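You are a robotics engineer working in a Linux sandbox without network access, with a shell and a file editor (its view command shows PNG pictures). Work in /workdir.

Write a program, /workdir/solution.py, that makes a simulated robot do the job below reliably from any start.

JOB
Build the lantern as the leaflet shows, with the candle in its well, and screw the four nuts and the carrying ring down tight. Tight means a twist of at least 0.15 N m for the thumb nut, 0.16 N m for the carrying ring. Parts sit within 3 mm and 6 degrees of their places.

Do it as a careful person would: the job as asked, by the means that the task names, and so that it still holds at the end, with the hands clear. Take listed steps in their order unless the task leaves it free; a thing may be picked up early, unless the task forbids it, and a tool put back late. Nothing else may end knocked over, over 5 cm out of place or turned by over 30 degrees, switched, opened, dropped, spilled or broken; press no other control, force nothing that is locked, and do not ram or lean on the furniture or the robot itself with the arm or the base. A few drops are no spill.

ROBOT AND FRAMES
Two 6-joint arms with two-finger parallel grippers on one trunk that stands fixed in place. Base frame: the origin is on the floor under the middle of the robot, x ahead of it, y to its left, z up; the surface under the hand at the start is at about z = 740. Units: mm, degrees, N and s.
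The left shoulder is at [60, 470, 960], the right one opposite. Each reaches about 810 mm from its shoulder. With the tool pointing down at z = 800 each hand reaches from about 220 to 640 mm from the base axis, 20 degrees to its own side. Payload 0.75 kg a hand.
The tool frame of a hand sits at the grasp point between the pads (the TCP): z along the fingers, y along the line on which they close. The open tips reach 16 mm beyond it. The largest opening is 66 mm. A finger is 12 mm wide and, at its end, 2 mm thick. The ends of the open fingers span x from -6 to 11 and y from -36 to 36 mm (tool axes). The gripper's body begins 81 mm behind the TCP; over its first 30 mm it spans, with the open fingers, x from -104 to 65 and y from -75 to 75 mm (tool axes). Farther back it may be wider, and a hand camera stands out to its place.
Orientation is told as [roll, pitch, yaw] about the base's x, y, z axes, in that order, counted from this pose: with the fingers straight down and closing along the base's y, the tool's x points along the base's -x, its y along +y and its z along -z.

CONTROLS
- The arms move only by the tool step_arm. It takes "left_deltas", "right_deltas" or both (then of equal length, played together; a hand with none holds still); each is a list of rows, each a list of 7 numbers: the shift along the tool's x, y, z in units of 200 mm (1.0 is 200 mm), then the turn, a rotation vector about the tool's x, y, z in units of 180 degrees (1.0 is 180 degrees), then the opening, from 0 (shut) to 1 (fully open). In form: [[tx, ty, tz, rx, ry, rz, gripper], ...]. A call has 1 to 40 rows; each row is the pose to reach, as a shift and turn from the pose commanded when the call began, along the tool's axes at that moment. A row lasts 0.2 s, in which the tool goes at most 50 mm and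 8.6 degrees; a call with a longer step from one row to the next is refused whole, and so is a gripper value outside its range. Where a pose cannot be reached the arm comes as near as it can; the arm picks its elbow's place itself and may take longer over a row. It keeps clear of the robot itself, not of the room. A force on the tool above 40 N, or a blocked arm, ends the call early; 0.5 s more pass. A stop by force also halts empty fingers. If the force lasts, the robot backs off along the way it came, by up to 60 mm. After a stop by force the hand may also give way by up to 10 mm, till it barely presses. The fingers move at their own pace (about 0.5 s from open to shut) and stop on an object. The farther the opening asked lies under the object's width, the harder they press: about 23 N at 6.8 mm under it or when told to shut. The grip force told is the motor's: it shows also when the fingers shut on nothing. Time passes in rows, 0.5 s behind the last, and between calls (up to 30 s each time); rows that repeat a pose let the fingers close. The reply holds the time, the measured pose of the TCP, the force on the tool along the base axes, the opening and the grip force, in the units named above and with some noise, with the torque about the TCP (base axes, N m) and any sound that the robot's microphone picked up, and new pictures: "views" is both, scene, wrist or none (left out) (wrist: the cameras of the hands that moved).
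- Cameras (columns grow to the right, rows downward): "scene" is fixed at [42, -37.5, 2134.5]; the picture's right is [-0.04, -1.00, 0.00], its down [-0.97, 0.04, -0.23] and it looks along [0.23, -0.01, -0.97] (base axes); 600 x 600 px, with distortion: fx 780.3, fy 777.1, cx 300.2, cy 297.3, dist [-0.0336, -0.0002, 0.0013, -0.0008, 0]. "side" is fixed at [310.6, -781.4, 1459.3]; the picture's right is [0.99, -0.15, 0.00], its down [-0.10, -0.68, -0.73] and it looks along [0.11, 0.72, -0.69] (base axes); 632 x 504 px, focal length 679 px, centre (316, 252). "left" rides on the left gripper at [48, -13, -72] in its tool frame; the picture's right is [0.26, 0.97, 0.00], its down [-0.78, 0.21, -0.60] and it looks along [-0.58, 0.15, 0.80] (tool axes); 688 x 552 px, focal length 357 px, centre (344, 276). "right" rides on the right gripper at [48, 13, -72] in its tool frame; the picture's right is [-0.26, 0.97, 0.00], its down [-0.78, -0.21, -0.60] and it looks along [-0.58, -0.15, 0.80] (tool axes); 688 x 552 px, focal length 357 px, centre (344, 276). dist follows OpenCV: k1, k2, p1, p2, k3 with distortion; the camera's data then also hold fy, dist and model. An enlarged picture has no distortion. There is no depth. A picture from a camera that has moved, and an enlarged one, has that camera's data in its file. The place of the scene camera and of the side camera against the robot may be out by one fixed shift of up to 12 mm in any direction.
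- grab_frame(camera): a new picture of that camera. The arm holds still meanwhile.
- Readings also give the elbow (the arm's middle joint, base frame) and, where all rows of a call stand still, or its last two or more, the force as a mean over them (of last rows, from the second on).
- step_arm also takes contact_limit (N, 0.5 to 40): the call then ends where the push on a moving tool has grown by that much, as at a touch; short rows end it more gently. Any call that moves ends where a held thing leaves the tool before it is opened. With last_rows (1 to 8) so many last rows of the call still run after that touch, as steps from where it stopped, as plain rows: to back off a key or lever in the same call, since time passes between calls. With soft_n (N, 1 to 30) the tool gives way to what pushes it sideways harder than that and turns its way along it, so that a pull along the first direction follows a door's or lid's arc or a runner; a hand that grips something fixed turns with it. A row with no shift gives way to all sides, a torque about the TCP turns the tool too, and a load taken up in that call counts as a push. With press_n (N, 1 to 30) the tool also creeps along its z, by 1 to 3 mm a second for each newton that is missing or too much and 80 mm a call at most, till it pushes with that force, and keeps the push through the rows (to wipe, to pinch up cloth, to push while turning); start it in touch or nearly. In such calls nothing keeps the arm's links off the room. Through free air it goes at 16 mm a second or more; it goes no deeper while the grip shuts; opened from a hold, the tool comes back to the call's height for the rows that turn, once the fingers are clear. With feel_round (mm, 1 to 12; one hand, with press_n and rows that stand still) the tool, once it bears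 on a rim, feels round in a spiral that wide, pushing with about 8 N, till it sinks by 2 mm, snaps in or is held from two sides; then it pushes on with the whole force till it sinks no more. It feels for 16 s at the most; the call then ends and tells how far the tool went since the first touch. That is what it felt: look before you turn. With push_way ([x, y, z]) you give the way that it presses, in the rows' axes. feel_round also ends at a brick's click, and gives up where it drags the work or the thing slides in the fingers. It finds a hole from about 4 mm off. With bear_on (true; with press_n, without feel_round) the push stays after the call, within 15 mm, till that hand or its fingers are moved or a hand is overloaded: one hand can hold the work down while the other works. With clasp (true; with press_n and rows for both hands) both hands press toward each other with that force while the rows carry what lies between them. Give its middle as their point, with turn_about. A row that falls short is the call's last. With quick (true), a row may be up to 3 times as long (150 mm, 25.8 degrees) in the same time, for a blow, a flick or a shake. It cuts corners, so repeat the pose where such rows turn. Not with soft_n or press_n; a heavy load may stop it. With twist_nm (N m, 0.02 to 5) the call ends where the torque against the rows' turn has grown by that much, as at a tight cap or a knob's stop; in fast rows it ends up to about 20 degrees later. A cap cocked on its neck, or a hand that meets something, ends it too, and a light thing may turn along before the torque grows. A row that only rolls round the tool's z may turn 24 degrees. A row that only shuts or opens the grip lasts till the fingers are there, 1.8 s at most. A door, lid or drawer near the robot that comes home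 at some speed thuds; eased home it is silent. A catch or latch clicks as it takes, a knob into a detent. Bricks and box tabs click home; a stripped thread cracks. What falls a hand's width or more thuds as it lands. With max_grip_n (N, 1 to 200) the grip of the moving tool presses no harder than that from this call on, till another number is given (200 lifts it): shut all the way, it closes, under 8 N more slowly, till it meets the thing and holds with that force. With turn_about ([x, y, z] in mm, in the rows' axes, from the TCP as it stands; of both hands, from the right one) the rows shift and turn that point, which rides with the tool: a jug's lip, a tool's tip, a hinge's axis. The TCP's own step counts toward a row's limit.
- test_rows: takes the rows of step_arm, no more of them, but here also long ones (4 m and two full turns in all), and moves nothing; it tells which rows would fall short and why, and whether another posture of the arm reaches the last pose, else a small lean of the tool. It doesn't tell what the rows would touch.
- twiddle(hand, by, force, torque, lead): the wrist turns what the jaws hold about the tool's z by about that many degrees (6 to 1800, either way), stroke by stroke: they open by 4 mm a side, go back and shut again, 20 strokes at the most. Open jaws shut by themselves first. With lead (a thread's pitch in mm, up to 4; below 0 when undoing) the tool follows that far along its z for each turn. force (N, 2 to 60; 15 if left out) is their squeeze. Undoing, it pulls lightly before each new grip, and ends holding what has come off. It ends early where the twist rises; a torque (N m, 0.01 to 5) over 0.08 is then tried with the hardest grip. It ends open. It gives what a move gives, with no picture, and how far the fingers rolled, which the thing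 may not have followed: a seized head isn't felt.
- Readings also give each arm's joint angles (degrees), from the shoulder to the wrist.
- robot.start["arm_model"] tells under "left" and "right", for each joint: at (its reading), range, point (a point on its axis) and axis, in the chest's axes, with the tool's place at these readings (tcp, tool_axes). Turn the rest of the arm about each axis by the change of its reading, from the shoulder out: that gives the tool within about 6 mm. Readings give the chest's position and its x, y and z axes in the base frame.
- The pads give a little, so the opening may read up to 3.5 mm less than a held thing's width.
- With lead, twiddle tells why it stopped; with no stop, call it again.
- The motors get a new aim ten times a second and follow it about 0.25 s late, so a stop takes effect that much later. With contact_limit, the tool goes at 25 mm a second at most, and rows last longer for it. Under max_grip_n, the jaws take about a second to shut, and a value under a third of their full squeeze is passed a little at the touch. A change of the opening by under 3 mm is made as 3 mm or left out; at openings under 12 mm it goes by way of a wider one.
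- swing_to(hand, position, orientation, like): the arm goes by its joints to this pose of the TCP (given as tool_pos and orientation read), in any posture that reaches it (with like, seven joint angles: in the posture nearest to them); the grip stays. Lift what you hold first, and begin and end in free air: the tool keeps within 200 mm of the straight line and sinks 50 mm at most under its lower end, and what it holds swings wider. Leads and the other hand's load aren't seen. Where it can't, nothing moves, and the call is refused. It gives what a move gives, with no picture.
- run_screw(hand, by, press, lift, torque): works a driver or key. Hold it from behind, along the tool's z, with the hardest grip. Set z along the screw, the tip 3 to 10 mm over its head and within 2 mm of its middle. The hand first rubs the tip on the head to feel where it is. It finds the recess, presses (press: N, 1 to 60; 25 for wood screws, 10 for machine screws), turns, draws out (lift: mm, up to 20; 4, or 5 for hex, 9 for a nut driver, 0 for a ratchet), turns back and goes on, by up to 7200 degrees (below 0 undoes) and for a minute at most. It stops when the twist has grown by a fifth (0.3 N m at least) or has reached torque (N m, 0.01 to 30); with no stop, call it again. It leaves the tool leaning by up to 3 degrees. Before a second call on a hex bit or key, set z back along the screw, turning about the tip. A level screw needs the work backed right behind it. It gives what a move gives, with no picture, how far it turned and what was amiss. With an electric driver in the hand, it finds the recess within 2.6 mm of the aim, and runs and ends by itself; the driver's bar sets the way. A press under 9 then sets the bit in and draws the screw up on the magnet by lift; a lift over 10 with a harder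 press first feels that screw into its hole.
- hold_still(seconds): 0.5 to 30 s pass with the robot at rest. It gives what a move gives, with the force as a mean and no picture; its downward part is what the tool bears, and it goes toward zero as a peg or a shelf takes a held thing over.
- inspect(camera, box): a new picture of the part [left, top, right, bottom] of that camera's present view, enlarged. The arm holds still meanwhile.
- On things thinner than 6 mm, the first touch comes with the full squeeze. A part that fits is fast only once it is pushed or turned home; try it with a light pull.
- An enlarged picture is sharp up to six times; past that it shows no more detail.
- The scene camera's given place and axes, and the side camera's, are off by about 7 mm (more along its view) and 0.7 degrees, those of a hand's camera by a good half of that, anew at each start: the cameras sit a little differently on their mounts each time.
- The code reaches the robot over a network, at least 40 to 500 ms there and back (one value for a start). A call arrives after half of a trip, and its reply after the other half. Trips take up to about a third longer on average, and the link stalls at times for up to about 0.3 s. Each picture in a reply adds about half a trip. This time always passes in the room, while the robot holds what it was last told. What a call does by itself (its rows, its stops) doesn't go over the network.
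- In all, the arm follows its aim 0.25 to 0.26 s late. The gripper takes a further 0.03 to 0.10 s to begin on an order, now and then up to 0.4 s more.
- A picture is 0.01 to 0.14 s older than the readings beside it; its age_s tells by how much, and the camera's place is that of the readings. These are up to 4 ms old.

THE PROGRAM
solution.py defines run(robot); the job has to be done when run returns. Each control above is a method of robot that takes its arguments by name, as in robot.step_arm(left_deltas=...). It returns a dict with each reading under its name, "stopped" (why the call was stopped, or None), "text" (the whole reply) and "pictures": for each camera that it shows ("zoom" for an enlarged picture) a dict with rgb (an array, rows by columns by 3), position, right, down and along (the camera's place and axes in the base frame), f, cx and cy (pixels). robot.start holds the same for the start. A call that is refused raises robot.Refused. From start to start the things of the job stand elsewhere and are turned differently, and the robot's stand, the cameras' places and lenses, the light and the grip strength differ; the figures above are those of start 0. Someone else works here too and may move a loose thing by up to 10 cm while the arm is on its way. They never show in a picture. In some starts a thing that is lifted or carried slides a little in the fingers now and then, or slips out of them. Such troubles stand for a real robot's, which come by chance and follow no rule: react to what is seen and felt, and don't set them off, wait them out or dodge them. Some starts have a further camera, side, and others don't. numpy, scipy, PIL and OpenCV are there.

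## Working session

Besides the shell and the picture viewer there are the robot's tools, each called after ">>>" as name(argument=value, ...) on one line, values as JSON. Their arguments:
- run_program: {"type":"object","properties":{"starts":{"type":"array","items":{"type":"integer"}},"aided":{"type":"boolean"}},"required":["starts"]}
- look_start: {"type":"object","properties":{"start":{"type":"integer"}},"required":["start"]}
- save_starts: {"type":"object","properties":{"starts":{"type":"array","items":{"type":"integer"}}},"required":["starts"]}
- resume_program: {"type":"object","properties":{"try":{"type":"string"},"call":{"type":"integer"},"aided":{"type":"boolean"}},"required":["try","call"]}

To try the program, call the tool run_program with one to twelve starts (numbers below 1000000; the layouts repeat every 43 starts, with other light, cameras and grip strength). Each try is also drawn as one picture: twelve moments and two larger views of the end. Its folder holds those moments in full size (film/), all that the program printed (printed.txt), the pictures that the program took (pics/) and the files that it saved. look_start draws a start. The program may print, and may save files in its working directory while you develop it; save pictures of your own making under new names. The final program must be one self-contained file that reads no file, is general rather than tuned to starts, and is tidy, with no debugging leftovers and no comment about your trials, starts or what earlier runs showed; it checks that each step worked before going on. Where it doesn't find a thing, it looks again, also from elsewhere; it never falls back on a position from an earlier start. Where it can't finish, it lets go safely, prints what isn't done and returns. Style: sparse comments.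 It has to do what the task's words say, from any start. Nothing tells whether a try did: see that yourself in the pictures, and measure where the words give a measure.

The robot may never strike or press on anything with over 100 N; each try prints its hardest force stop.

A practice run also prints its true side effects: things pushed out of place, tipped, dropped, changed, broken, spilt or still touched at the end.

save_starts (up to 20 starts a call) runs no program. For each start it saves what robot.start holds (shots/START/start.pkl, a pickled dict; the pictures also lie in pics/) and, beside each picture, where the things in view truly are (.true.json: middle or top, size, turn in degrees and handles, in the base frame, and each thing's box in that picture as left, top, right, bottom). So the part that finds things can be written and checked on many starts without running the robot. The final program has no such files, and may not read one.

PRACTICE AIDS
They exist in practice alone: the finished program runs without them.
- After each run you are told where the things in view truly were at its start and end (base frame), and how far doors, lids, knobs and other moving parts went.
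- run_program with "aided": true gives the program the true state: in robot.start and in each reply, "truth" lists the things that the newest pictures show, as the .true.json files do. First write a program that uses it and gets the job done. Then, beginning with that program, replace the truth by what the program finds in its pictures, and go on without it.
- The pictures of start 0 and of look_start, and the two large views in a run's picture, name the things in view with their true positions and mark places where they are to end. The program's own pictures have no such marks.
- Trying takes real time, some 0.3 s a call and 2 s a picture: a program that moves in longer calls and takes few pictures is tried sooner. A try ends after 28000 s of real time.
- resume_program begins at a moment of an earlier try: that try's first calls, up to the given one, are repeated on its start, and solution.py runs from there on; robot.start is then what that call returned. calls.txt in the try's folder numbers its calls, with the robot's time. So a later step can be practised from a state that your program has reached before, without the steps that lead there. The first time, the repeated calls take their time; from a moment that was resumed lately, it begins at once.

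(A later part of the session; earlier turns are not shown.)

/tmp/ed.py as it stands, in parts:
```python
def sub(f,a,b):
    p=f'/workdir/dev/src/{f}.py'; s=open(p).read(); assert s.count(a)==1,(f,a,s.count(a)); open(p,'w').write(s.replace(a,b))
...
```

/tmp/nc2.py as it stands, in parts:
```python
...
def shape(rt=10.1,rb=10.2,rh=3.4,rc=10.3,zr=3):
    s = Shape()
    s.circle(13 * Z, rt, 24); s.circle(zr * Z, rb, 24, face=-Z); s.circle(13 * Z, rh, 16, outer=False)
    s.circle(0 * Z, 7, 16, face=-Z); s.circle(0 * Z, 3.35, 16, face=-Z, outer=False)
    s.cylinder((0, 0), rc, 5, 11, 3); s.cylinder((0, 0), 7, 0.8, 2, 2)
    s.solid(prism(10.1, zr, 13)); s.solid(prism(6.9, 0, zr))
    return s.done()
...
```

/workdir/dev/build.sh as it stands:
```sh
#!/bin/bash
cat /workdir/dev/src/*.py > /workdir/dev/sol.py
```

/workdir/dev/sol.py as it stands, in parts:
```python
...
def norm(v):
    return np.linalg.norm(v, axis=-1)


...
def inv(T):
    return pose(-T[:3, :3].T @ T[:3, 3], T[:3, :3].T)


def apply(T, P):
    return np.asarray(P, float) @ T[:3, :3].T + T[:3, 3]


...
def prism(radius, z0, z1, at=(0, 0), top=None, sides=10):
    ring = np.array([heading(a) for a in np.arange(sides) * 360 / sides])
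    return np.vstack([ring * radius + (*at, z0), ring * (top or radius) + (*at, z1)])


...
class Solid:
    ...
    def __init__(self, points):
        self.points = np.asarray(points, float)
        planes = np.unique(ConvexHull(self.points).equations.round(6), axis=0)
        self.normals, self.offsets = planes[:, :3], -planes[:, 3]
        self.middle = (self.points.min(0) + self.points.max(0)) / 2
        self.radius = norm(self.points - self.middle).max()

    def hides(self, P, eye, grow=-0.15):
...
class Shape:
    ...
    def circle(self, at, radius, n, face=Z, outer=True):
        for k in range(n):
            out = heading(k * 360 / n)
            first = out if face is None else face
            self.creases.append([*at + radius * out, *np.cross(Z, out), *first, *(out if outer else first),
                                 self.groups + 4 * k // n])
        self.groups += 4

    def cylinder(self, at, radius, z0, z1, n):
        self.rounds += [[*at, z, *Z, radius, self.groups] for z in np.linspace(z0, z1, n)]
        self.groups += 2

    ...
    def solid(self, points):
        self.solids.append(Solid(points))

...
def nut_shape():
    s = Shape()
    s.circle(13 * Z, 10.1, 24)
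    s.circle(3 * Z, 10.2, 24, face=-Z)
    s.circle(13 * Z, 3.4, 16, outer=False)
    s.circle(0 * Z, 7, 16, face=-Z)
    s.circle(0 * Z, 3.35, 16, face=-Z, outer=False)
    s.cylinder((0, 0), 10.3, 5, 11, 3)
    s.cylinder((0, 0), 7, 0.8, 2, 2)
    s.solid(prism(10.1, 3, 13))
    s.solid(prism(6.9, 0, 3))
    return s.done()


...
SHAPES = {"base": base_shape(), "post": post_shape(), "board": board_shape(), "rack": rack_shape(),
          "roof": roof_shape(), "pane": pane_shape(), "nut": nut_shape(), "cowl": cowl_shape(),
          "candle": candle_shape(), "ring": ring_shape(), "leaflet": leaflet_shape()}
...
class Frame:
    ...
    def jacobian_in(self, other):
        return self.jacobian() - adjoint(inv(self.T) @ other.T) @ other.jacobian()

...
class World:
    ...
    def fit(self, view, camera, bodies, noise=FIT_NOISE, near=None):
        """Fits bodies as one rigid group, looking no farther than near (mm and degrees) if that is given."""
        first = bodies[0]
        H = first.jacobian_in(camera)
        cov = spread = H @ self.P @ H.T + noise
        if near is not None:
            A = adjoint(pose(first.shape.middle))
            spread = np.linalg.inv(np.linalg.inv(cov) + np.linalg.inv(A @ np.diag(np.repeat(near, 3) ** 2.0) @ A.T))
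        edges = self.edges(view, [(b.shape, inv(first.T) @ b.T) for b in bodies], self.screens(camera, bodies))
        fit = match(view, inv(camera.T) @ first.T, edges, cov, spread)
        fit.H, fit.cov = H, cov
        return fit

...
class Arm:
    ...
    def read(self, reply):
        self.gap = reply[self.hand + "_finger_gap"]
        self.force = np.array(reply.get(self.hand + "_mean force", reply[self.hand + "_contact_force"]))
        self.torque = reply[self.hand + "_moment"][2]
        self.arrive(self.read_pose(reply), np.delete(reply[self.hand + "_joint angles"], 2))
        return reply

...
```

```bash
cd /workdir; sed -n 290,560p dev/src/80_job.py; cat dev/hj.py dev/chaos.py
```

```text
        if not self.watch(arm, body, seat, 2) and not guided:
            self.peek(arm, body, seat)
        if not guided:
            self.check_room(arm, body, seat)
            self.enter(arm, body, seat)
        if not seat.thread:
            self.lower(arm, body, seat, release(Relief(self.world), body, self.over(body, seat, 0), not guided)[1])
        self.let_go(arm, body, arm.width + 10)
        body.attach(seat.parent)
        if not seat.thread:
            body.local = shifted(body.local, -seat.miss(body)[2] * Z)
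        body.loosen((0.7, 0.7, 1.5, 0.7, 0.7, 1))
        seat.holder.nudge(1, 0.7)
        self.confirm(arm, body)
        if not seat.takes(body):
            raise Trouble(f"the {body.kind} does not sit in its place")

    def watch(self, arm, body, seat, slack=1):
        """Measures a held body against what it goes into. Tells whether that showed."""
        self.check_hold(arm, body)
        seat.holder.nudge(1.0, 0.7)
        body.slacken(slack)
        first, *others = self.eyes(arm, body)
        seen = self.look(first, seat.parent, body)
        if body not in seen:
            raise Trouble(f"the {body.kind} was not seen in the hand")
        seen += [b for eye in others for b in self.look(eye, seat.parent, body, wary=False)]
        return seat.holder in seen or seat.parent in seen

    def check_room(self, arm, body, seat):
        """A body that has slipped in the fingers may leave the hand no way to bring it home."""
        T = self.over(body, seat, seat.entry * seat.thread)
        slipped = norm(untwist(body.local @ body.pinch)) > 8
        if slipped and (Relief(self.world).room(apply(T, hand_points(arm.gap)), 0) < -4 or np.isinf(arm.strain(T))):
            raise Trouble(f"the {body.kind} has slipped in the fingers")

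    def peek(self, arm, body, seat):
        """Steps back to see past a held body."""
        here, holder = arm.T, seat.holder
        back = -unit(arm.camera.T[:3, 2] * (1, 1, 0))
        for far in (90, 150):
            self.travel(arm, arm.pose_at(raised(arm, shifted(here, far * back), here[2, 3] + 5)))
            holder.nudge(far / 30, far / 50)
            if holder in self.look(arm):
                return self.travel(arm, self.over(body, seat, seat.entry + 12))
        raise Trouble(f"the {holder.kind} was not seen")

    @staticmethod
    def over(body, seat, height):
        """The tool's pose with the held body so high above its seat."""
        return shifted(seat.nearest(body), height * Z) @ inv(body.local)

    def enter(self, arm, body, seat):
        """Sways a held body on the rod, grooves or well until it sinks in."""
        twist_by, ease, drift = 2.0 * (body.kind in ("pane", "roof")), 0, np.zeros(3)
        for attempt in range(14):
            foot, aside = body.local[:3, 3], -drift / (attempt + 1.2) * (body.kind != "pane")
            arm.settle(shifted(self.over(body, seat, seat.entry + 5), aside), foot, 1.3, 3)
            T = shifted(self.over(body, seat, seat.entry + ease), aside)
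            arm.sway(T, foot, (0.5, 3.5), (2, min(5 + attempt, 9)), (0, twist_by), lead_in=arm.line(T, 2))
            ease += np.clip((arm.force[2] - 4.5) / 3, -1, 1.5)
            for _ in range(3):
                bearing = arm.force[2] > 4.5
                self.watch(arm, body, seat)
                if seat.guides(body) and seat.sunk(body) > seat.bite:
                    return
                if bearing or seat.sunk(body) > seat.bite:
                    break
                T = self.over(body, seat, seat.entry - seat.sunk(body) - 2)
                arm.sway(T, foot, (1, 3), (1.5, 3), (0, twist_by / 2), 6, arm.line(T, 2))
            drift += np.clip((body.p - seat.T[:3, 3]) * (1, 1, 0) - aside, -5, 5)
            for _ in range(3):
                if seat.miss(body)[2] < seat.entry + 7:
                    arm.move(shifted(arm.T, (seat.entry + 14 - seat.miss(body)[2]) * Z), step=6)
            body.square(arm.tool)
            self.watch(arm, body, seat)
        raise Trouble(f"the {body.kind} did not go in")

    def lower(self, arm, body, seat, short):
        """Slides a held body down its guide and works it home, or to so many mm short of that."""
        for attempt in range(14 if body.kind == "post" else 7):
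            height, middle = seat.miss(body)[2] - short, apply(body.local, body.shape.middle)
            T = self.over(body, seat, max(height - 3, 0) if body.kind == "post" else short)
            if height > 16:
                arm.move(self.over(body, seat, short + 8), step=12, free=False, contact_limit=14)
            elif body.kind != "post" or height < 3.3:
                arm.sway(self.over(body, seat, short), middle, (1, 3), (0, 1.5), rows=4, lead_in=arm.line(T, 3))
            elif attempt % 2 or attempt == 0:
                arm.sway(self.over(body, seat, 5), middle, (0, 2.5), (1, 3), (2.5, 1), 18, arm.line(T, 3))
            else:
                arm.grip(arm.width + 4)
                arm.sway(arm.T, middle, (0, 0), (5, 5))
                arm.move(T)
                arm.grip(0)
                body.loosen((0.5, 0.5, 3, 1, 1, 1))
            self.watch(arm, body, seat)
            if seat.miss(body)[2] < 1.5 + 1.2 * short:
                return
            if norm(seat.miss(body)[:2]) > 8:
                break
        raise Trouble(f"the {body.kind} did not go home")

    @staticmethod
    def stroke_start(arm, seat, height=0.0, ahead=1.0):
        """The tool's pose with the wrist wound back over a nut or the ring, whose axis lies ahead of the tool's."""
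        body, way = seat.body, SIDE[arm.hand]
        at = apply(seat.T, (0, 0, max(seat.miss(body)[2], 0) + height + (4.5 if body.kind == "ring" else 6.5)))
        q = arm.solve(upright(arm, at) @ arm.wrist.local @ arm.tool.local)
        q[5] = -158 * way
        if body.kind == "ring":
            askew = wrap(yaw_of(arm.pose_at(q) @ pose(R=TOOL_DOWN)) - yaw_of(body.T) - 68, 180) + 68
            q[5] += way * np.clip(askew, 0, 136)
        return arm.pose_at(q) @ pose(-ahead * X)

    def screw(self, seat):
        """Turns a nut or the ring down stroke by stroke, and then tightens it slowly."""
        body, ring = seat.body, seat.kind == "ring"
        arm = self.best_arm(body.p + 20 * Z)
        width, opening, span, clear, hop = (24, 50, 180, 55, 4) if ring else (20.5, 31, 316, 26, 14)
        arm.opening, snug, firm = opening, False, 0.0
        self.approach(arm, body, self.stroke_start(arm, seat, clear))
        arm.move(self.stroke_start(arm, seat, hop), step=12)
        for stroke in range(26):
            arm.settle(self.stroke_start(arm, seat, hop), PAD, 3, 2)
            arm.settle(self.stroke_start(arm, seat, ahead=3 if snug else 1), PAD, 1.2, 4)
            arm.shut(width)
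            self.check_hold(arm, body)
            start, twisted = arm.q[5], 0.0
            if snug:
                # pressing keeps the lantern from spinning under the ring, but costs the pads some of their hold
                arm.bear(-8 * ring * Z)
                twisted = self.tighten(arm)
                snug = twisted > 0.1
            else:
                # the strokes walk the lantern about, so they lean toward its site
                astray = (apply(self.home @ inv(self.base.T), body.p) - body.p) * (stroke > 0)
                arm.bear(unit(astray) * min(norm(astray) / 3, 3) - 5 * Z)
                snug = bool(arm.roll(span, 12, twist_nm=0.15))
            firm += np.interp(twisted, TIGHT, (0, 1))
            rolled = abs(arm.q[5] - start)
            by = rolled / 3 if twisted > 0.1 else rolled
            body.local = body.local @ flat(0, 0, -by / 360, -by)
            body.loosen((0.2, 0.2, 0.5, 0.3, 0.3, 4 + 6 * snug))
            arm.bear(0 * Z)
            arm.grip(opening)
            arm.move(shifted(arm.T, hop * Z), step=7)
            if firm < 1:
                arm.roll(-rolled, 23.5)
            self.base.nudge(1.5, 1 + 3 * snug)
            if body not in self.look(arm, self.base, body):
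                self.world.rewind(arm.view, arm.camera, body)
                self.confirm(arm, body)
            if firm >= 1:
                seat.tight = bool(seat.miss(body)[2] < 2.7)
                break
        arm.rise(clear + 20)
        if not seat.tight:
            raise Trouble(f"the {body.kind} did not come tight")

    @staticmethod
    def tighten(arm):
        """Turns on in small steps until the twist is ample or the pads slip. Returns the most twist held."""
        most = 0.0
        for _ in range(20):
            arm.roll(3, 1.5)
            if arm.torque > 0.16:
                most = max(most, arm.twist_felt())
            if most > TIGHT[1] or not arm.gripping:
                break
        return most

    def put_back(self, arm, body):
        """Sets a held body down wherever that is easiest."""
        relief = Relief(self.world)
        options = [(slot, T) for slot, targets in self.stopovers(body) for T in targets]
        tools = np.array([T for _, T in options]).reshape(-1, 4, 4) @ inv(body.local)
        costs = arm.strain(tools) + arm.strain(shifted(tools, 40 * Z)) + norm(tools[:, :3, 3] - arm.tool.p) / 200
        for k in np.argsort(costs)[:np.isfinite(costs).sum()]:
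            if np.isfinite(relief.crowding(tools[k], arm.width + 14)):
                return self.stow(arm, body, *options[k])
        raise Trouble(f"there is no place to set the {body.kind} down")

    def free_hands(self):
        """Leaves a held part on its guide or at a free place, and raises the hands."""
        for arm in self.arms:
            body = arm.held
            seats = self.seats[body.kind] + self.world.slots.get(body.kind, []) if body else []
            seat = next((seat for seat in seats if seat.guides(body)), None)
            if body and not arm.gripping:
                body.forget()
            elif seat:
                self.let_go(arm, body, arm.width + 10)
                body.attach(seat.parent)
                body.loosen((1, 1, 8, 2, 2, 2))
                self.confirm(arm, body)
            elif body:
                self.put_back(arm, body)
            if arm.opening == 0:
                arm.play([arm.q], free=False)
                arm.grip(min(arm.gap + 12, MAX_GAP))
                arm.rise(50)

    def recover(self):
        self.free_hands()
        self.park(*self.arms)
        if self.base.found:
            self.base.nudge(3, 2)
            sight = self.sight("scene")
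            if not sight.confirms(self.base, 0.5):
                sight.track(self.base)

    def unfinished(self):
        return [seat for seats in self.seats.values() for seat in seats if not seat.done]

    def advance(self):
        kind = self.unfinished()[0].kind
        started = [seat for seat in self.unfinished() if seat.body is not None]
        if not self.surveyed:
            self.survey()
        elif self.home is None:
            self.make_room()
        elif started:
            self.screw(started[0])
        else:
            self.install(kind)

    def build(self):
        step, setbacks = self.advance, 0
        for _ in range(100):
            if setbacks > 20 or not self.unfinished():
                break
            try:
                step()
                step = self.advance
            except (Trouble, self.robot.Refused) as trouble:
                print(trouble)
                setbacks += 1
                step = self.advance if isinstance(trouble, Moved) else self.recover
        self.withdraw()

    def withdraw(self):
        for _ in range(3):
            try:
                self.free_hands()
                self.park(*self.arms)
                break
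            except (Trouble, self.robot.Refused) as trouble:
                print(trouble)
        left = [f"a {seat.kind} is not {'tight' if seat.body else 'in its place'}" for seat in self.unfinished()]
        print("Not done: " + "; ".join(left) if left else "The lantern is built.")


def run(robot):
    Job(robot).build()
# dev harness for the Job: logging, overlays, checkpoints
from h import *
import functools,os,traceback,glob
class D: robot=None; job=None; fits=[]; truth=None; n0=0; save=True; depth=0; plans=False; left=99
def L(*a): D.robot and D.robot.note('  '*D.depth+' '.join(str(x) for x in a))
_m=World.measure
def measure(s,view,camera,bodies,*a,**k):
    f=_m(s,view,camera,bodies,*a,**k); f.body=bodies[0]; f.n=len(bodies); D.fits.append(f); return f
World.measure=measure
def fs(f): return f"{f.body.kind}{'+' if f.n>1 else ''}:{f.share:.2f}/{f.count}{'' if f.good else '!'}{f'(s{f.surprise:.0f})' if f.surprise>14 else ''}"
def jpg(view,fits,name):
    overlay(view,fits,name+'.jpg')
def true_of(b):
    c=[t for k,T,t in true_poses(D.robot.truth or []) if k==b.kind]
    if not c: return ''
    t=min(c,key=lambda t:norm(np.array(t['centre'])-b.middle)); return f"true {t['centre']} z{t['foot_top_z'][0]} y{t['yaw']:.0f} t{t['tilt']}"
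_look=Hands.look
def look_(s,arm,*w,**k):
    D.fits=[]; r=_look(s,arm,*w,**k); jpg(arm.view,D.fits,f'v{D.robot.n:04d}')
    o=f"LOOK {arm.hand[0]} v{D.robot.n} {' '.join(fs(f) for f in D.fits if (f.count>12 and not(f.good and f.body.kind in('rack','board'))) or f.body in w)}"
    for b in w[-1:]:
        seats=[x for x in s.seats.get(b.kind,[]) if x.parent.found]
        x=min(seats,key=lambda x:norm(x.T[:2,3]-b.p[:2])) if seats else None
        o+=f" | miss {np.round(x.miss(b),1).tolist()}" if x and norm(x.T[:2,3]-b.p[:2])<25 else f" | at {np.round(b.middle,1).tolist()} y{yaw_of(b.T):.0f}"
        o+=' '+true_of(b)
    if len(w)>1 and w[0].kind=='base': o+=' B'+true_of(w[0])[5:].replace('z740.0 ','')
    L(o); return r
Hands.look=look_
_disc=Sight.discover
def disc(s,body,*a,**k):
    D.fits=[]; r=_disc(s,body,*a,**k); L('DISCOVER',body.kind,r,np.round(body.middle).tolist(),*map(fs,D.fits)); return r
Sight.discover=disc
def traced(cls,name):
    f=getattr(cls,name)
    @functools.wraps(f)
    def g(s,*a,**k):
        L('>',name,*[x if isinstance(x,str) else getattr(x,'kind',None) or getattr(x,'hand',None) or '' for x in a]); D.depth+=1
        try: return f(s,*a,**k)
        except Trouble as e:
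            if not getattr(e,'told',0): e.told=1; L('TROUBLE',e); D.robot and print(f"#{D.robot.n} t{D.robot.t:.0f} trouble in {name}: {e}"); D.left-=1
            if D.left<=0: raise KeyboardInterrupt
            raise
        finally: D.depth-=1
    setattr(cls,name,g)
for n in 'survey calibrate install peek make_room make_way enter lower screw ferry stand_by move_base recover put_back set_down free_hands search'.split():
    for c in(Hands,Job):
        if n in c.__dict__: traced(c,n)
_pm=sol.plan_move
def pm(arms,body,T,*a,**k):
    t=time.time(); m=_pm(arms,body,T,*a,**k)
    if D.robot and m and D.plans: L(f'PLAN {body.kind} {m.arm.hand} cost {m.cost:.1f} tilt {180-lean_of(T@m.taken):.0f}/{180-lean_of(m.target@m.held):.0f} spot {np.round(apply(m.held,PAD)).tolist()} to {np.round(m.target[:3,3]).tolist()} {time.time()-t:.1f}s')
    return m
sol.plan_move=pm
_fetch=Hands.reach_for
def fetch_(s,m,body):
    L(f'PLAN {body.kind} {m.arm.hand} cost {m.cost:.1f} tilt {180-lean_of(body.T@m.taken):.0f}/{180-lean_of(m.target@m.held):.0f} camz {(m.target@m.held)[2,0]:.2f} w{m.width} spot {np.round(apply(m.held,PAD)).tolist()} to {np.round(m.target[:3,3]).tolist()}'); return _fetch(s,m,body)
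Hands.reach_for=fetch_
_tg=Job.tighten
def tg(arm):
    r=_tg(arm); L(f'TIGHTEN {r:.3f}'); D.tq.append(round(float(r),2)); return r
Job.tighten=staticmethod(tg); D.tq=[]
_rg=Hands.read_grooves
def rg(s,*a):
    l=a[0].local; _rg(s,*a)
    if a[0].local is not l and s.surveyed: L('GROOVES changed')
Hands.read_grooves=rg
_adv=Job.advance
def adv(s):
    tag=s.unfinished()[0].kind if s.home is not None else 'prep'; _adv(s); checkpoint(s,tag)
    if D.stop and D.stop(s): raise KeyboardInterrupt
Job.advance=adv; D.stop=None
class Rec(Logged):
    truth=None; t=0
    def __getattr__(s,name):
        f=Logged.__getattr__(s,name)
        def call(**k):
            r=f(**k); s.truth=r.get('truth',s.truth); s.t=r.get('time_s',s.t); return r
        return call
def bind(job,robot):
    job.robot=robot
    for a in job.arms: a.robot=robot
def checkpoint(job,tag):
    r=job.robot; bind(job,None); v=[a.view for a in job.arms]
    for a in job.arms: a.view=None
    pickle.dump(job,open(f'ck{r.n}.pkl','wb')); bind(job,r)
    for a,x in zip(job.arms,v): a.view=x
    L(f'CHECKPOINT {r.n} t{r.t} {tag}')
def upgrade(job):
    for k,g in job.world.parts.items():
        for b in g:
            b.shape=SHAPES[k]
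            if not hasattr(b,'pinch'): b.pinch=None
            if not hasattr(b,'ferried'): b.ferried=0
    for d in(job.world.seats,job.world.slots):
        for g in d.values():
            for s in g: s.leeway=6.0 if s.kind=='pane' else 2.9
    if not hasattr(job,'home'): job.home=job.base.T if job.sited else None
    if not hasattr(job,'area'): job.area=AREA
    return job
def begin(robot,ck=None):
    D.robot=robot=Rec(robot)
    if ck:
        job=pickle.load(open(f'/workdir/runs/{ck[0]}/ck{ck[1]}.pkl','rb')); bind(job,robot); robot.n=ck[1]
        upgrade(job)
    else: job=Job(robot)
    D.job=job; return job
def cal(job):
    for a in job.arms: L('CAL',a.hand,a.joints.offsets,'wrist',untwist(a.wrist.local),'cam',untwist(inv(a.mount)@a.camera.local))
def scene_overlay(job,name='scene.jpg',cam='scene'):
    s=job.sight(cam); im=s.view.rgb[...,::-1].copy()
    for b in job.world.bodies: draw(im,s.view,s.camera,b)
    cv2.imwrite(name,im)

def finish(job,stop=None):
    D.stop=stop
    import builtins; sol.print=lambda *a,**k:(None if getattr(a[0],'told',0) else builtins.print(*a))
    try: job.build(); print('DONE' if not job.unfinished() else 'NOT DONE '+job.unfinished()[0].kind,f't{D.robot.t:.0f}',D.tq)
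    except KeyboardInterrupt: print('stopped')
    except Exception as e: L(traceback.format_exc()); print(repr(e))
    cal(job); L('CPU',time.process_time())
def resync(job,robot,n):
    job.robot.n=n
    for a in job.arms: a.read(robot.start); a.aim=a.q.copy(); a.opening=min(a.gap,66)
# drops small parts on purpose, to practise the recovery
from hj import *
def chaos(job,plan,skip=('candle','pane'),screw=False):
    """plan: kind -> list of fractions of the way at which the part is let fall"""
    ins=Job.insert
    def insert(s,arm,body,seat,target):
        todo=plan.get(body.kind,[])
        if todo and not getattr(body,'fell',0) and seat in s.seats[body.kind]:
            f=todo.pop(0); body.fell=1
            s.lift(arm,body)
            goal=shifted(target,(seat.T[2,3]+seat.entry+12-target[2,3])*Z)@inv(body.local)
            path=arm.curve(route(arm,arm.solve(goal),Relief(s.world)))
            k=max(1,int(f*len(path))); arm.play(path[:k]); L('CHAOS drop',body.kind,np.round(body.p),'lean',lean_of(body.T)); print('drop',body.kind,np.round(body.p))
            arm.grip(min(arm.width+8,66)); arm.grip(0); arm.play(path[k:]+path[-1:]); s.check_hold(arm,body)
        return ins(s,arm,body,seat,target)
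    Job.insert=insert
    Job.unfinished=lambda s:[x for k,v in s.seats.items() if k not in skip for x in v if not (x.done if screw else x.body)]
```

```bash
cd /workdir; ls runs | tr '\n' ' '; cat /tmp/mk.py; cat dev/ld.py
```

```text
004_start0 005_start0 006_start0 007_start0 008_start1 008_start2 008_start4 008_start5 009_start0 010_start0 010_start1 011_start0 012_start0 013_start0 014_start0 015_start0 016_start0 017_start0 018_start0 019_start0 020_start0 021_start0 022_start0 022_start1 022_start15 023_start0 023_start15 023_start27 024_start15 025_start0 025_start15 025_start21 025_start27 025_start3 025_start32 025_start4 025_start8 026_start0 026_start15 026_start21 026_start3 026_start32 026_start8 027_start0 027_start10 027_start19 027_start28 027_start29 027_start32 027_start5 027_start6 028_start32 029_start19 030_start19 031_start11 031_start13 031_start17 031_start22 031_start23 031_start38 031_start41 031_start7 032_start12 032_start14 032_start28 032_start30 032_start36 032_start38 032_start40 032_start7 033_start1 033_start12 033_start21 033_start36 import sys; sys.path.insert(0,'/workdir/dev')
from ld import *
def last_ck(run,n): return max(c for c in (int(p.split('ck')[-1][:-4]) for p in glob.glob(f'/workdir/runs/{run}/ck*')) if c<=n)
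def hand_sight(run,n,h):
    job=ck(run,last_ck(run,n)); arm=[a for a in job.arms if a.hand[0]==h][0]; v=load(run,n)
    for a in job.arms:
        if a is not arm: a.arrive(forward(a.hand,PARKED),PARKED)
    arm.arrive(v.told@inv(arm.mount),arm.q); arm.gap=38
    return job,Sight(job.world,v,arm.camera)
if __name__=='__main__':
  ims=[]
  for run,n,h,kind in (('033_start12',657,'r','ring'),('033_start12',678,'r','ring'),('033_start1',363,'r','nut'),('033_start21',676,'r','nut')):
    job,s=hand_sight(run,n,h); im=(255*(s.view.rgb[...,::-1]/255.)**.7).astype(np.uint8); m=s.unexplained(kind)>0
    e=cv2.morphologyEx(m.astype(np.uint8),cv2.MORPH_GRADIENT,np.ones((2,2)))>0; im[e]=(255,0,255); ims.append(im[:400])
  cv2.imwrite('view/a.png',np.vstack([np.hstack(ims[:2]),np.hstack(ims[2:])]))
import sys,re; sys.path.insert(0,'/workdir/dev')
from hj import *
from PIL import Image
def load(run,n):
    calls=[int(l.split()[0]) for l in open(f'/workdir/runs/{run}/calls.txt') if 'grab_frame' in l or 'inspect' in l]
    pics=sorted((int(os.path.basename(p).split('_')[0]),p) for p in glob.glob(f'/workdir/runs/{run}/pics/*.png')); pics=[p for p in pics if p[0]]
    n=min(c for c in calls if c>=n); p=pics[calls.index(n)-len(calls)][1]
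    d=json.load(open(p[:-3]+'json')); d['rgb']=np.array(Image.open(p).convert('RGB')); return View(d)
def ck(run,n):
    job=pickle.load(open(f'/workdir/runs/{run}/ck{n}.pkl','rb'))
    return upgrade(job)
def crop(v,u,w,s=4,g=.55):
    im=v.rgb[max(u[1]-w,0):max(u[1]-w,0)+2*w,u[0]-w:u[0]+w,::-1]; im=(255*(im/255.)**g).astype(np.uint8); return cv2.resize(im,None,fx=s,fy=s,interpolation=cv2.INTER_CUBIC)
```

```bash
cd /workdir; for r in runs/02[67]_* runs/03[12]_*; do echo "== $r"; grep -v '^$' $r/printed.txt | cut -c1-110 | head -14; done
```

```text
== runs/026_start0
#423 t728 trouble in install: the nut is not where it was
#709 t1252 trouble in ferry: the nut cannot be brought to its place
#712 t1259 trouble in ferry: the nut cannot be brought to its place
#714 t1259 trouble in ferry: the nut cannot be brought to its place
#716 t1259 trouble in ferry: the nut cannot be brought to its place
#718 t1259 trouble in ferry: the nut cannot be brought to its place
#720 t1259 trouble in ferry: the nut cannot be brought to its place
#722 t1259 trouble in ferry: the nut cannot be brought to its place
#724 t1259 trouble in ferry: the nut cannot be brought to its place
#726 t1259 trouble in ferry: the nut cannot be brought to its place
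#728 t1259 trouble in ferry: the nut cannot be brought to its place
#730 t1259 trouble in ferry: the nut cannot be brought to its place
#732 t1259 trouble in ferry: the nut cannot be brought to its place
#734 t1259 trouble in ferry: the nut cannot be brought to its place
== runs/026_start15
#396 t729 trouble in install: the cowl is not where it was
#831 t1588 trouble in ferry: the ring has moved
The lantern is built.
DONE t1876 [0.29, 0.29, 0.27, 0.27, 0.28, 0.28, 0.28, 0.29, 0.32, 0.29]
== runs/026_start21
#200 t360 trouble in install: the post does not sit in its place
#842 t1530 trouble in screw: the ring has moved
The lantern is built.
DONE t1758 [0.27, 0.34, 0.28, 0.33, 0.26, 0.3, 0.25, 0.32, 0.26, 0.12, 0.37]
== runs/026_start3
#841 t1576 trouble in install: the ring has moved
The lantern is built.
DONE t1841 [0.32, 0.29, 0.24, 0.29, 0.27, 0.25, 0.25, 0.31, 0.33, 0.29]
== runs/026_start32
#390 t698 trouble in install: the nut is not where it was
#801 t1484 trouble in install: the ring is not where it was
#804 t1495 trouble in ferry: the ring cannot be brought to its place
#806 t1495 trouble in ferry: the ring cannot be brought to its place
#808 t1495 trouble in ferry: the ring cannot be brought to its place
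#810 t1495 trouble in ferry: the ring cannot be brought to its place
#812 t1495 trouble in ferry: the ring cannot be brought to its place
#814 t1495 trouble in ferry: the ring cannot be brought to its place
#816 t1495 trouble in ferry: the ring cannot be brought to its place
#818 t1495 trouble in ferry: the ring cannot be brought to its place
#820 t1495 trouble in ferry: the ring cannot be brought to its place
#822 t1495 trouble in ferry: the ring cannot be brought to its place
#824 t1495 trouble in ferry: the ring cannot be brought to its place
#826 t1495 trouble in ferry: the ring cannot be brought to its place
== runs/026_start8
#200 t354 trouble in install: the candle is not where it was
#948 t1659 trouble in screw: the ring is not where it was
The lantern is built.
DONE t1778 [0.24, 0.26, 0.25, 0.24, 0.28, 0.26, 0.27, 0.26, 0.26, 0.26, 0.27, 0.25]
== runs/027_start0
#217 t386 trouble in install: the candle is not where it was
#1420 t2150 trouble in install: the ring has moved
#1628 t2470 trouble in screw: the ring is not where it was
#1635 t2480 trouble in ferry: the ring cannot be brought to its place
#1637 t2480 trouble in ferry: the ring cannot be brought to its place
#1639 t2480 trouble in ferry: the ring cannot be brought to its place
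#1641 t2480 trouble in ferry: the ring cannot be brought to its place
#1643 t2480 trouble in ferry: the ring cannot be brought to its place
#1645 t2480 trouble in ferry: the ring cannot be brought to its place
#1647 t2480 trouble in ferry: the ring cannot be brought to its place
#1649 t2480 trouble in ferry: the ring cannot be brought to its place
#1651 t2480 trouble in ferry: the ring cannot be brought to its place
#1653 t2480 trouble in ferry: the ring cannot be brought to its place
#1655 t2480 trouble in ferry: the ring cannot be brought to its place
== runs/027_start10
#48 t100 trouble in ferry: the nut was not grasped
#1281 t2487 trouble in ferry: the ring has moved
The lantern is built.
DONE t2854 [0.23, 0.22, 0.24, 0.17, 0.21, 0.24, 0.2, 0.23, 0.2, 0.2, 0.23, 0.26, 0.24]
== runs/027_start19
#330 t556 trouble in install: the pane does not sit in its place
#1702 t2651 trouble in ferry: the ring is not in the fingers
#1731 t2701 trouble in install: the arm was stopped on its way
#1943 t3034 trouble in screw: the ring is not where it was
The lantern is built.
DONE t3093 [0.13, 0.16, 0.16, 0.16, 0.2, 0.2, 0.18, 0.22, 0.17, 0.18, 0.21, 0.22, 0.2, 0.2, 0.21, 0.24, 0.17, 
== runs/027_start28
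#256 t432 trouble in install: the pane has slipped in the fingers
#440 t702 trouble in install: the pane does not sit in its place
#452 t736 trouble in ferry: the pane was not grasped
#1241 t1904 trouble in install: the ring has moved
The lantern is built.
DONE t2142 [0.23, 0.21, 0.25, 0.26, 0.27, 0.28, 0.22, 0.27, 0.3, 0.28]
== runs/027_start29
The lantern is built.
DONE t2278 [0.24, 0.23, 0.25, 0.26, 0.26, 0.28, 0.2, 0.21, 0.25, 0.28, 0.27]
== runs/027_start32
#172 t318 trouble in lower: the post was not seen in the hand
#222 t424 trouble in install: the candle is not where it was
The lantern is built.
DONE t2246 [0.22, 0.22, 0.27, 0.27, 0.24, 0.25, 0.27, 0.24, 0.25, 0.24]
== runs/027_start5
#645 t1021 trouble in screw: the nut did not come tight
#894 t1365 trouble in install: the nut is not where it was
#1137 t1692 trouble in ferry: the ring has moved
#1137 t1692 trouble in ferry: the ring cannot be brought to its place
#1140 t1708 trouble in ferry: the ring cannot be brought to its place
#1142 t1708 trouble in ferry: the ring cannot be brought to its place
#1144 t1708 trouble in ferry: the ring cannot be brought to its place
#1146 t1708 trouble in ferry: the ring cannot be brought to its place
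#1148 t1708 trouble in ferry: the ring cannot be brought to its place
#1150 t1708 trouble in ferry: the ring cannot be brought to its place
#1152 t1708 trouble in ferry: the ring cannot be brought to its place
#1154 t1708 trouble in ferry: the ring cannot be brought to its place
#1156 t1708 trouble in ferry: the ring cannot be brought to its place
#1158 t1708 trouble in ferry: the ring cannot be brought to its place
== runs/027_start6
#346 t614 trouble in ferry: the post cannot be brought to its place
#349 t622 trouble in ferry: the post cannot be brought to its place
#351 t622 trouble in ferry: the post cannot be brought to its place
#353 t622 trouble in ferry: the post cannot be brought to its place
#355 t622 trouble in ferry: the post cannot be brought to its place
#357 t622 trouble in ferry: the post cannot be brought to its place
#359 t622 trouble in ferry: the post cannot be brought to its place
#361 t622 trouble in ferry: the post cannot be brought to its place
#363 t622 trouble in ferry: the post cannot be brought to its place
#365 t622 trouble in ferry: the post cannot be brought to its place
#367 t622 trouble in ferry: the post cannot be brought to its place
#369 t622 trouble in ferry: the post cannot be brought to its place
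#371 t622 trouble in ferry: the post cannot be brought to its place
#373 t622 trouble in ferry: the post cannot be brought to its place
== runs/031_start11
#570 t968 trouble in install: the nut has moved
#636 t1084 trouble in screw: the nut is not in the fingers
#956 t1632 trouble in install: the ring has moved
#971 t1663 trouble in enter: the ring was not seen in the hand
The lantern is built.
DONE t1917 [0.24, 0.24, 0.25, 0.24, 0.27, 0.29]
== runs/031_start13
The lantern is built.
DONE t2861 [0.19, 0.18, 0.19, 0.23, 0.15, 0.18, 0.2, 0.2, 0.18, 0.17, 0.22, 0.2, 0.2, 0.19, 0.2, 0.25]
== runs/031_start17
#130 t226 trouble in install: the post was not seen in the hand
#205 t363 trouble in install: the candle was not seen in the hand
#392 t689 trouble in install: the arm was stopped on its way
The lantern is built.
DONE t2363 [0.22, 0.21, 0.2, 0.22, 0.21, 0.21, 0.22, 0.2, 0.3]
== runs/031_start22
#53 t92 trouble in ferry: the nut is not where it was
#55 t106 trouble in ferry: the nut has moved
#447 t802 trouble in install: the arm was stopped on its way
The lantern is built.
DONE t2963 [0.21, 0.19, 0.21, 0.2, 0.22, 0.2, 0.18, 0.19, 0.21, 0.17, 0.19, 0.19, 0.22, 0.26]
== runs/031_start23
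#713 t1149 trouble in screw: the nut is not where it was
#1373 t2098 trouble in install: the ring has moved
The lantern is built.
DONE t2364 [0.24, 0.21, 0.24, 0.21, 0.26, 0.24, 0.21, 0.3]
== runs/031_start38
#1204 t1930 trouble in screw: the nut is not where it was
#1215 t1951 trouble in install: the nut is not where it was
#1225 t1968 trouble in install: the nut is not where it was
#1235 t1986 trouble in install: the nut is not where it was
#1245 t2003 trouble in install: the nut is not where it was
#1255 t2020 trouble in install: the nut is not where it was
#1265 t2037 trouble in install: the nut is not where it was
#1275 t2054 trouble in install: the nut is not where it was
#1285 t2071 trouble in install: the nut is not where it was
#1295 t2089 trouble in install: the nut is not where it was
stopped
== runs/031_start41
#1000 t1628 trouble in install: the ring has moved
The lantern is built.
DONE t1876 [0.26, 0.25, 0.28, 0.26, 0.24]
== runs/031_start7
#203 t395 trouble in ferry: the post has moved
#205 t401 trouble in install: the post has moved
Not done: a post is not in its place; a post is not in its place; a candle is not in its place; a pane is not 
NOT DONE post t2537 []
== runs/032_start12
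The lantern is built.
DONE t1889 [0.26, 0.24, 0.25, 0.26, 0.32]
== runs/032_start14
#230 t514 trouble in install: the post does not sit in its place
#1211 t2420 trouble in install: the nut is not where it was
#1334 t2666 trouble in search: the nut was not found
#1456 t2906 trouble in search: the nut was not found
#1578 t3149 trouble in search: the nut was not found
#1700 t3390 trouble in search: the nut was not found
#1822 t3632 trouble in search: the nut was not found
#1944 t3873 trouble in search: the nut was not found
#2066 t4113 trouble in search: the nut was not found
#2188 t4354 trouble in search: the nut was not found
stopped
== runs/032_start28
#350 t571 trouble in ferry: the pane was not grasped
#363 t595 trouble in ferry: the pane was not grasped
#376 t620 trouble in ferry: the arm was stopped on its way
#378 t623 trouble in put_back: the pane is not in the fingers
#411 t659 trouble in ferry: the pane cannot be brought to its place
#441 t691 trouble in ferry: the pane cannot be brought to its place
#471 t724 trouble in ferry: the pane cannot be brought to its place
#501 t757 trouble in ferry: the pane cannot be brought to its place
#531 t791 trouble in ferry: the pane cannot be brought to its place
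#561 t823 trouble in ferry: the pane cannot be brought to its place
stopped
== runs/032_start30
#402 t740 trouble in install: the cowl is not where it was
The lantern is built.
DONE t2184 [0.24, 0.26, 0.23, 0.26, 0.25, 0.3]
== runs/032_start36
The lantern is built.
DONE t2083 [0.24, 0.23, 0.26, 0.25, 0.24, 0.25, 0.27]
== runs/032_start38
#221 t378 trouble in install: the post does not sit in its place
#387 t692 trouble in install: the roof is not where it was
#702 t1161 trouble in install: the arm was stopped on its way
#1213 t1896 trouble in ferry: the nut cannot be brought to its place
#1239 t1956 trouble in install: the nut is not where it was
#1361 t2134 trouble in search: the nut was not found
#1483 t2309 trouble in search: the nut was not found
#1605 t2484 trouble in search: the nut was not found
#1710 t2635 trouble in install: the nut is not where it was
#1793 t2740 trouble in install: the nut is not where it was
stopped
== runs/032_start40
#196 t370 trouble in install: the post was not seen in the hand
#456 t898 trouble in install: the arm was stopped on its way
The lantern is built.
DONE t2408 [0.24, 0.24, 0.25, 0.24, 0.24]
== runs/032_start7
#195 t382 trouble in lower: the post did not go home
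#499 t1008 trouble in install: the nut does not sit in its place
#1007 t1882 trouble in screw: the nut did not come tight
#1360 t2474 trouble in screw: the nut did not come tight
The lantern is built.
DONE t3265 [0.18, 0.22, 0.24, 0.21, 0.22, 0.18, 0.23, 0.23, 0.27, 0.24, 0.26, 0.25]
```

```bash
cd /workdir; cat /tmp/ed.py; cat /tmp/zb.py; cp -r dev/src dev/src_v7; python3 - <<'E'
exec(open('/tmp/ed.py').read())
sub('20_shapes','''    s.circle(13 * Z, 10.1, 24)
    s.circle(3 * Z, 10.2, 24, face=-Z)
    s.circle(13 * Z, 3.4, 16, outer=False)''','''    s.circle(13 * Z, 10, 24)
    s.circle(3 * Z, 10.1, 24, face=-Z)
    s.circle(13 * Z, 3.3, 16, outer=False)''')
sub('20_shapes','s.cylinder((0, 0), 10.3, 5, 11, 3)','s.cylinder((0, 0), 10.2, 5, 11, 3)')
sub('20_shapes','s.solid(prism(10.1, 3, 13))','s.solid(prism(10, 3, 13))')
sub('20_shapes','''        self.middle = (self.points.min(0) + self.points.max(0)) / 2
        self.skin,''','''        self.middle = (self.points.min(0) + self.points.max(0)) / 2
        self.radius = norm(self.points - self.middle).max()
        self.skin,''')
sub('40_world','''        H = first.jacobian_in(camera)
        cov = spread = H @ self.P @ H.T + noise
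''','''        H = first.jacobian_in(camera)
        # a small thing's distance is poorly told by its size in the picture
        depth = np.r_[apply(inv(first.T), camera.p) - first.shape.middle, 0, 0, 0] * 0.08 / first.shape.radius
        cov = spread = H @ self.P @ H.T + noise + np.outer(depth, depth)
''')
E
bash dev/build.sh; cd dev; python3 -c "
from sol import *
for k,s in SHAPES.items(): print(k, round(s.radius,1))"
```

```text
def sub(f,a,b):
    p=f'/workdir/dev/src/{f}.py'; s=open(p).read(); assert s.count(a)==1,(f,a,s.count(a)); open(p,'w').write(s.replace(a,b))
def cut(f,a,b,new):
    p=f'/workdir/dev/src/{f}.py'; s=open(p).read(); i=s.index(a); j=s.index(b,i) if b else len(s); open(p,'w').write(s[:i]+new+s[j:])
import re,glob,sys,numpy as np
for f in sorted(glob.glob('runs/03[123]_*/log.txt')):
    o=[];cur=None
    for l in open(f):
        m=re.search(r'PLAN nut (\w)\w+ cost \S+ tilt (\d+)/(\d+) camz (\S+) w\S+ spot \[(.*?)\]',l)
        if m: cur=[f"{m[1]}{m[2]}/{m[3]} cz{float(m[4]):.1f}",[]]; o.append(cur)
        if '> screw' in l: cur=None
        m=re.search(r'LOOK (\w) v(\d+) .*nut:(\S+) \| miss \[(.*?)\] true .* z([\d.]+) y',l)
        if m and cur and m[1]==cur[0][0]:
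            z=float(m[4].split(',')[2])+887-float(m[5])
            if abs(z)<8: cur[1].append(z)
    print(f.split('/')[1],' | '.join(f"{a} {b[0]:+.1f} {b[-2] if len(b)>1 else 0:+.1f} {b[-1]:+.1f}" for a,b in o if b))
base 128.6
post 61.9
board 86.5
rack 115.8
roof 102.0
pane 71.6
nut 11.9
cowl 28.0
candle 43.7
ring 25.3
leaflet 262.2
```

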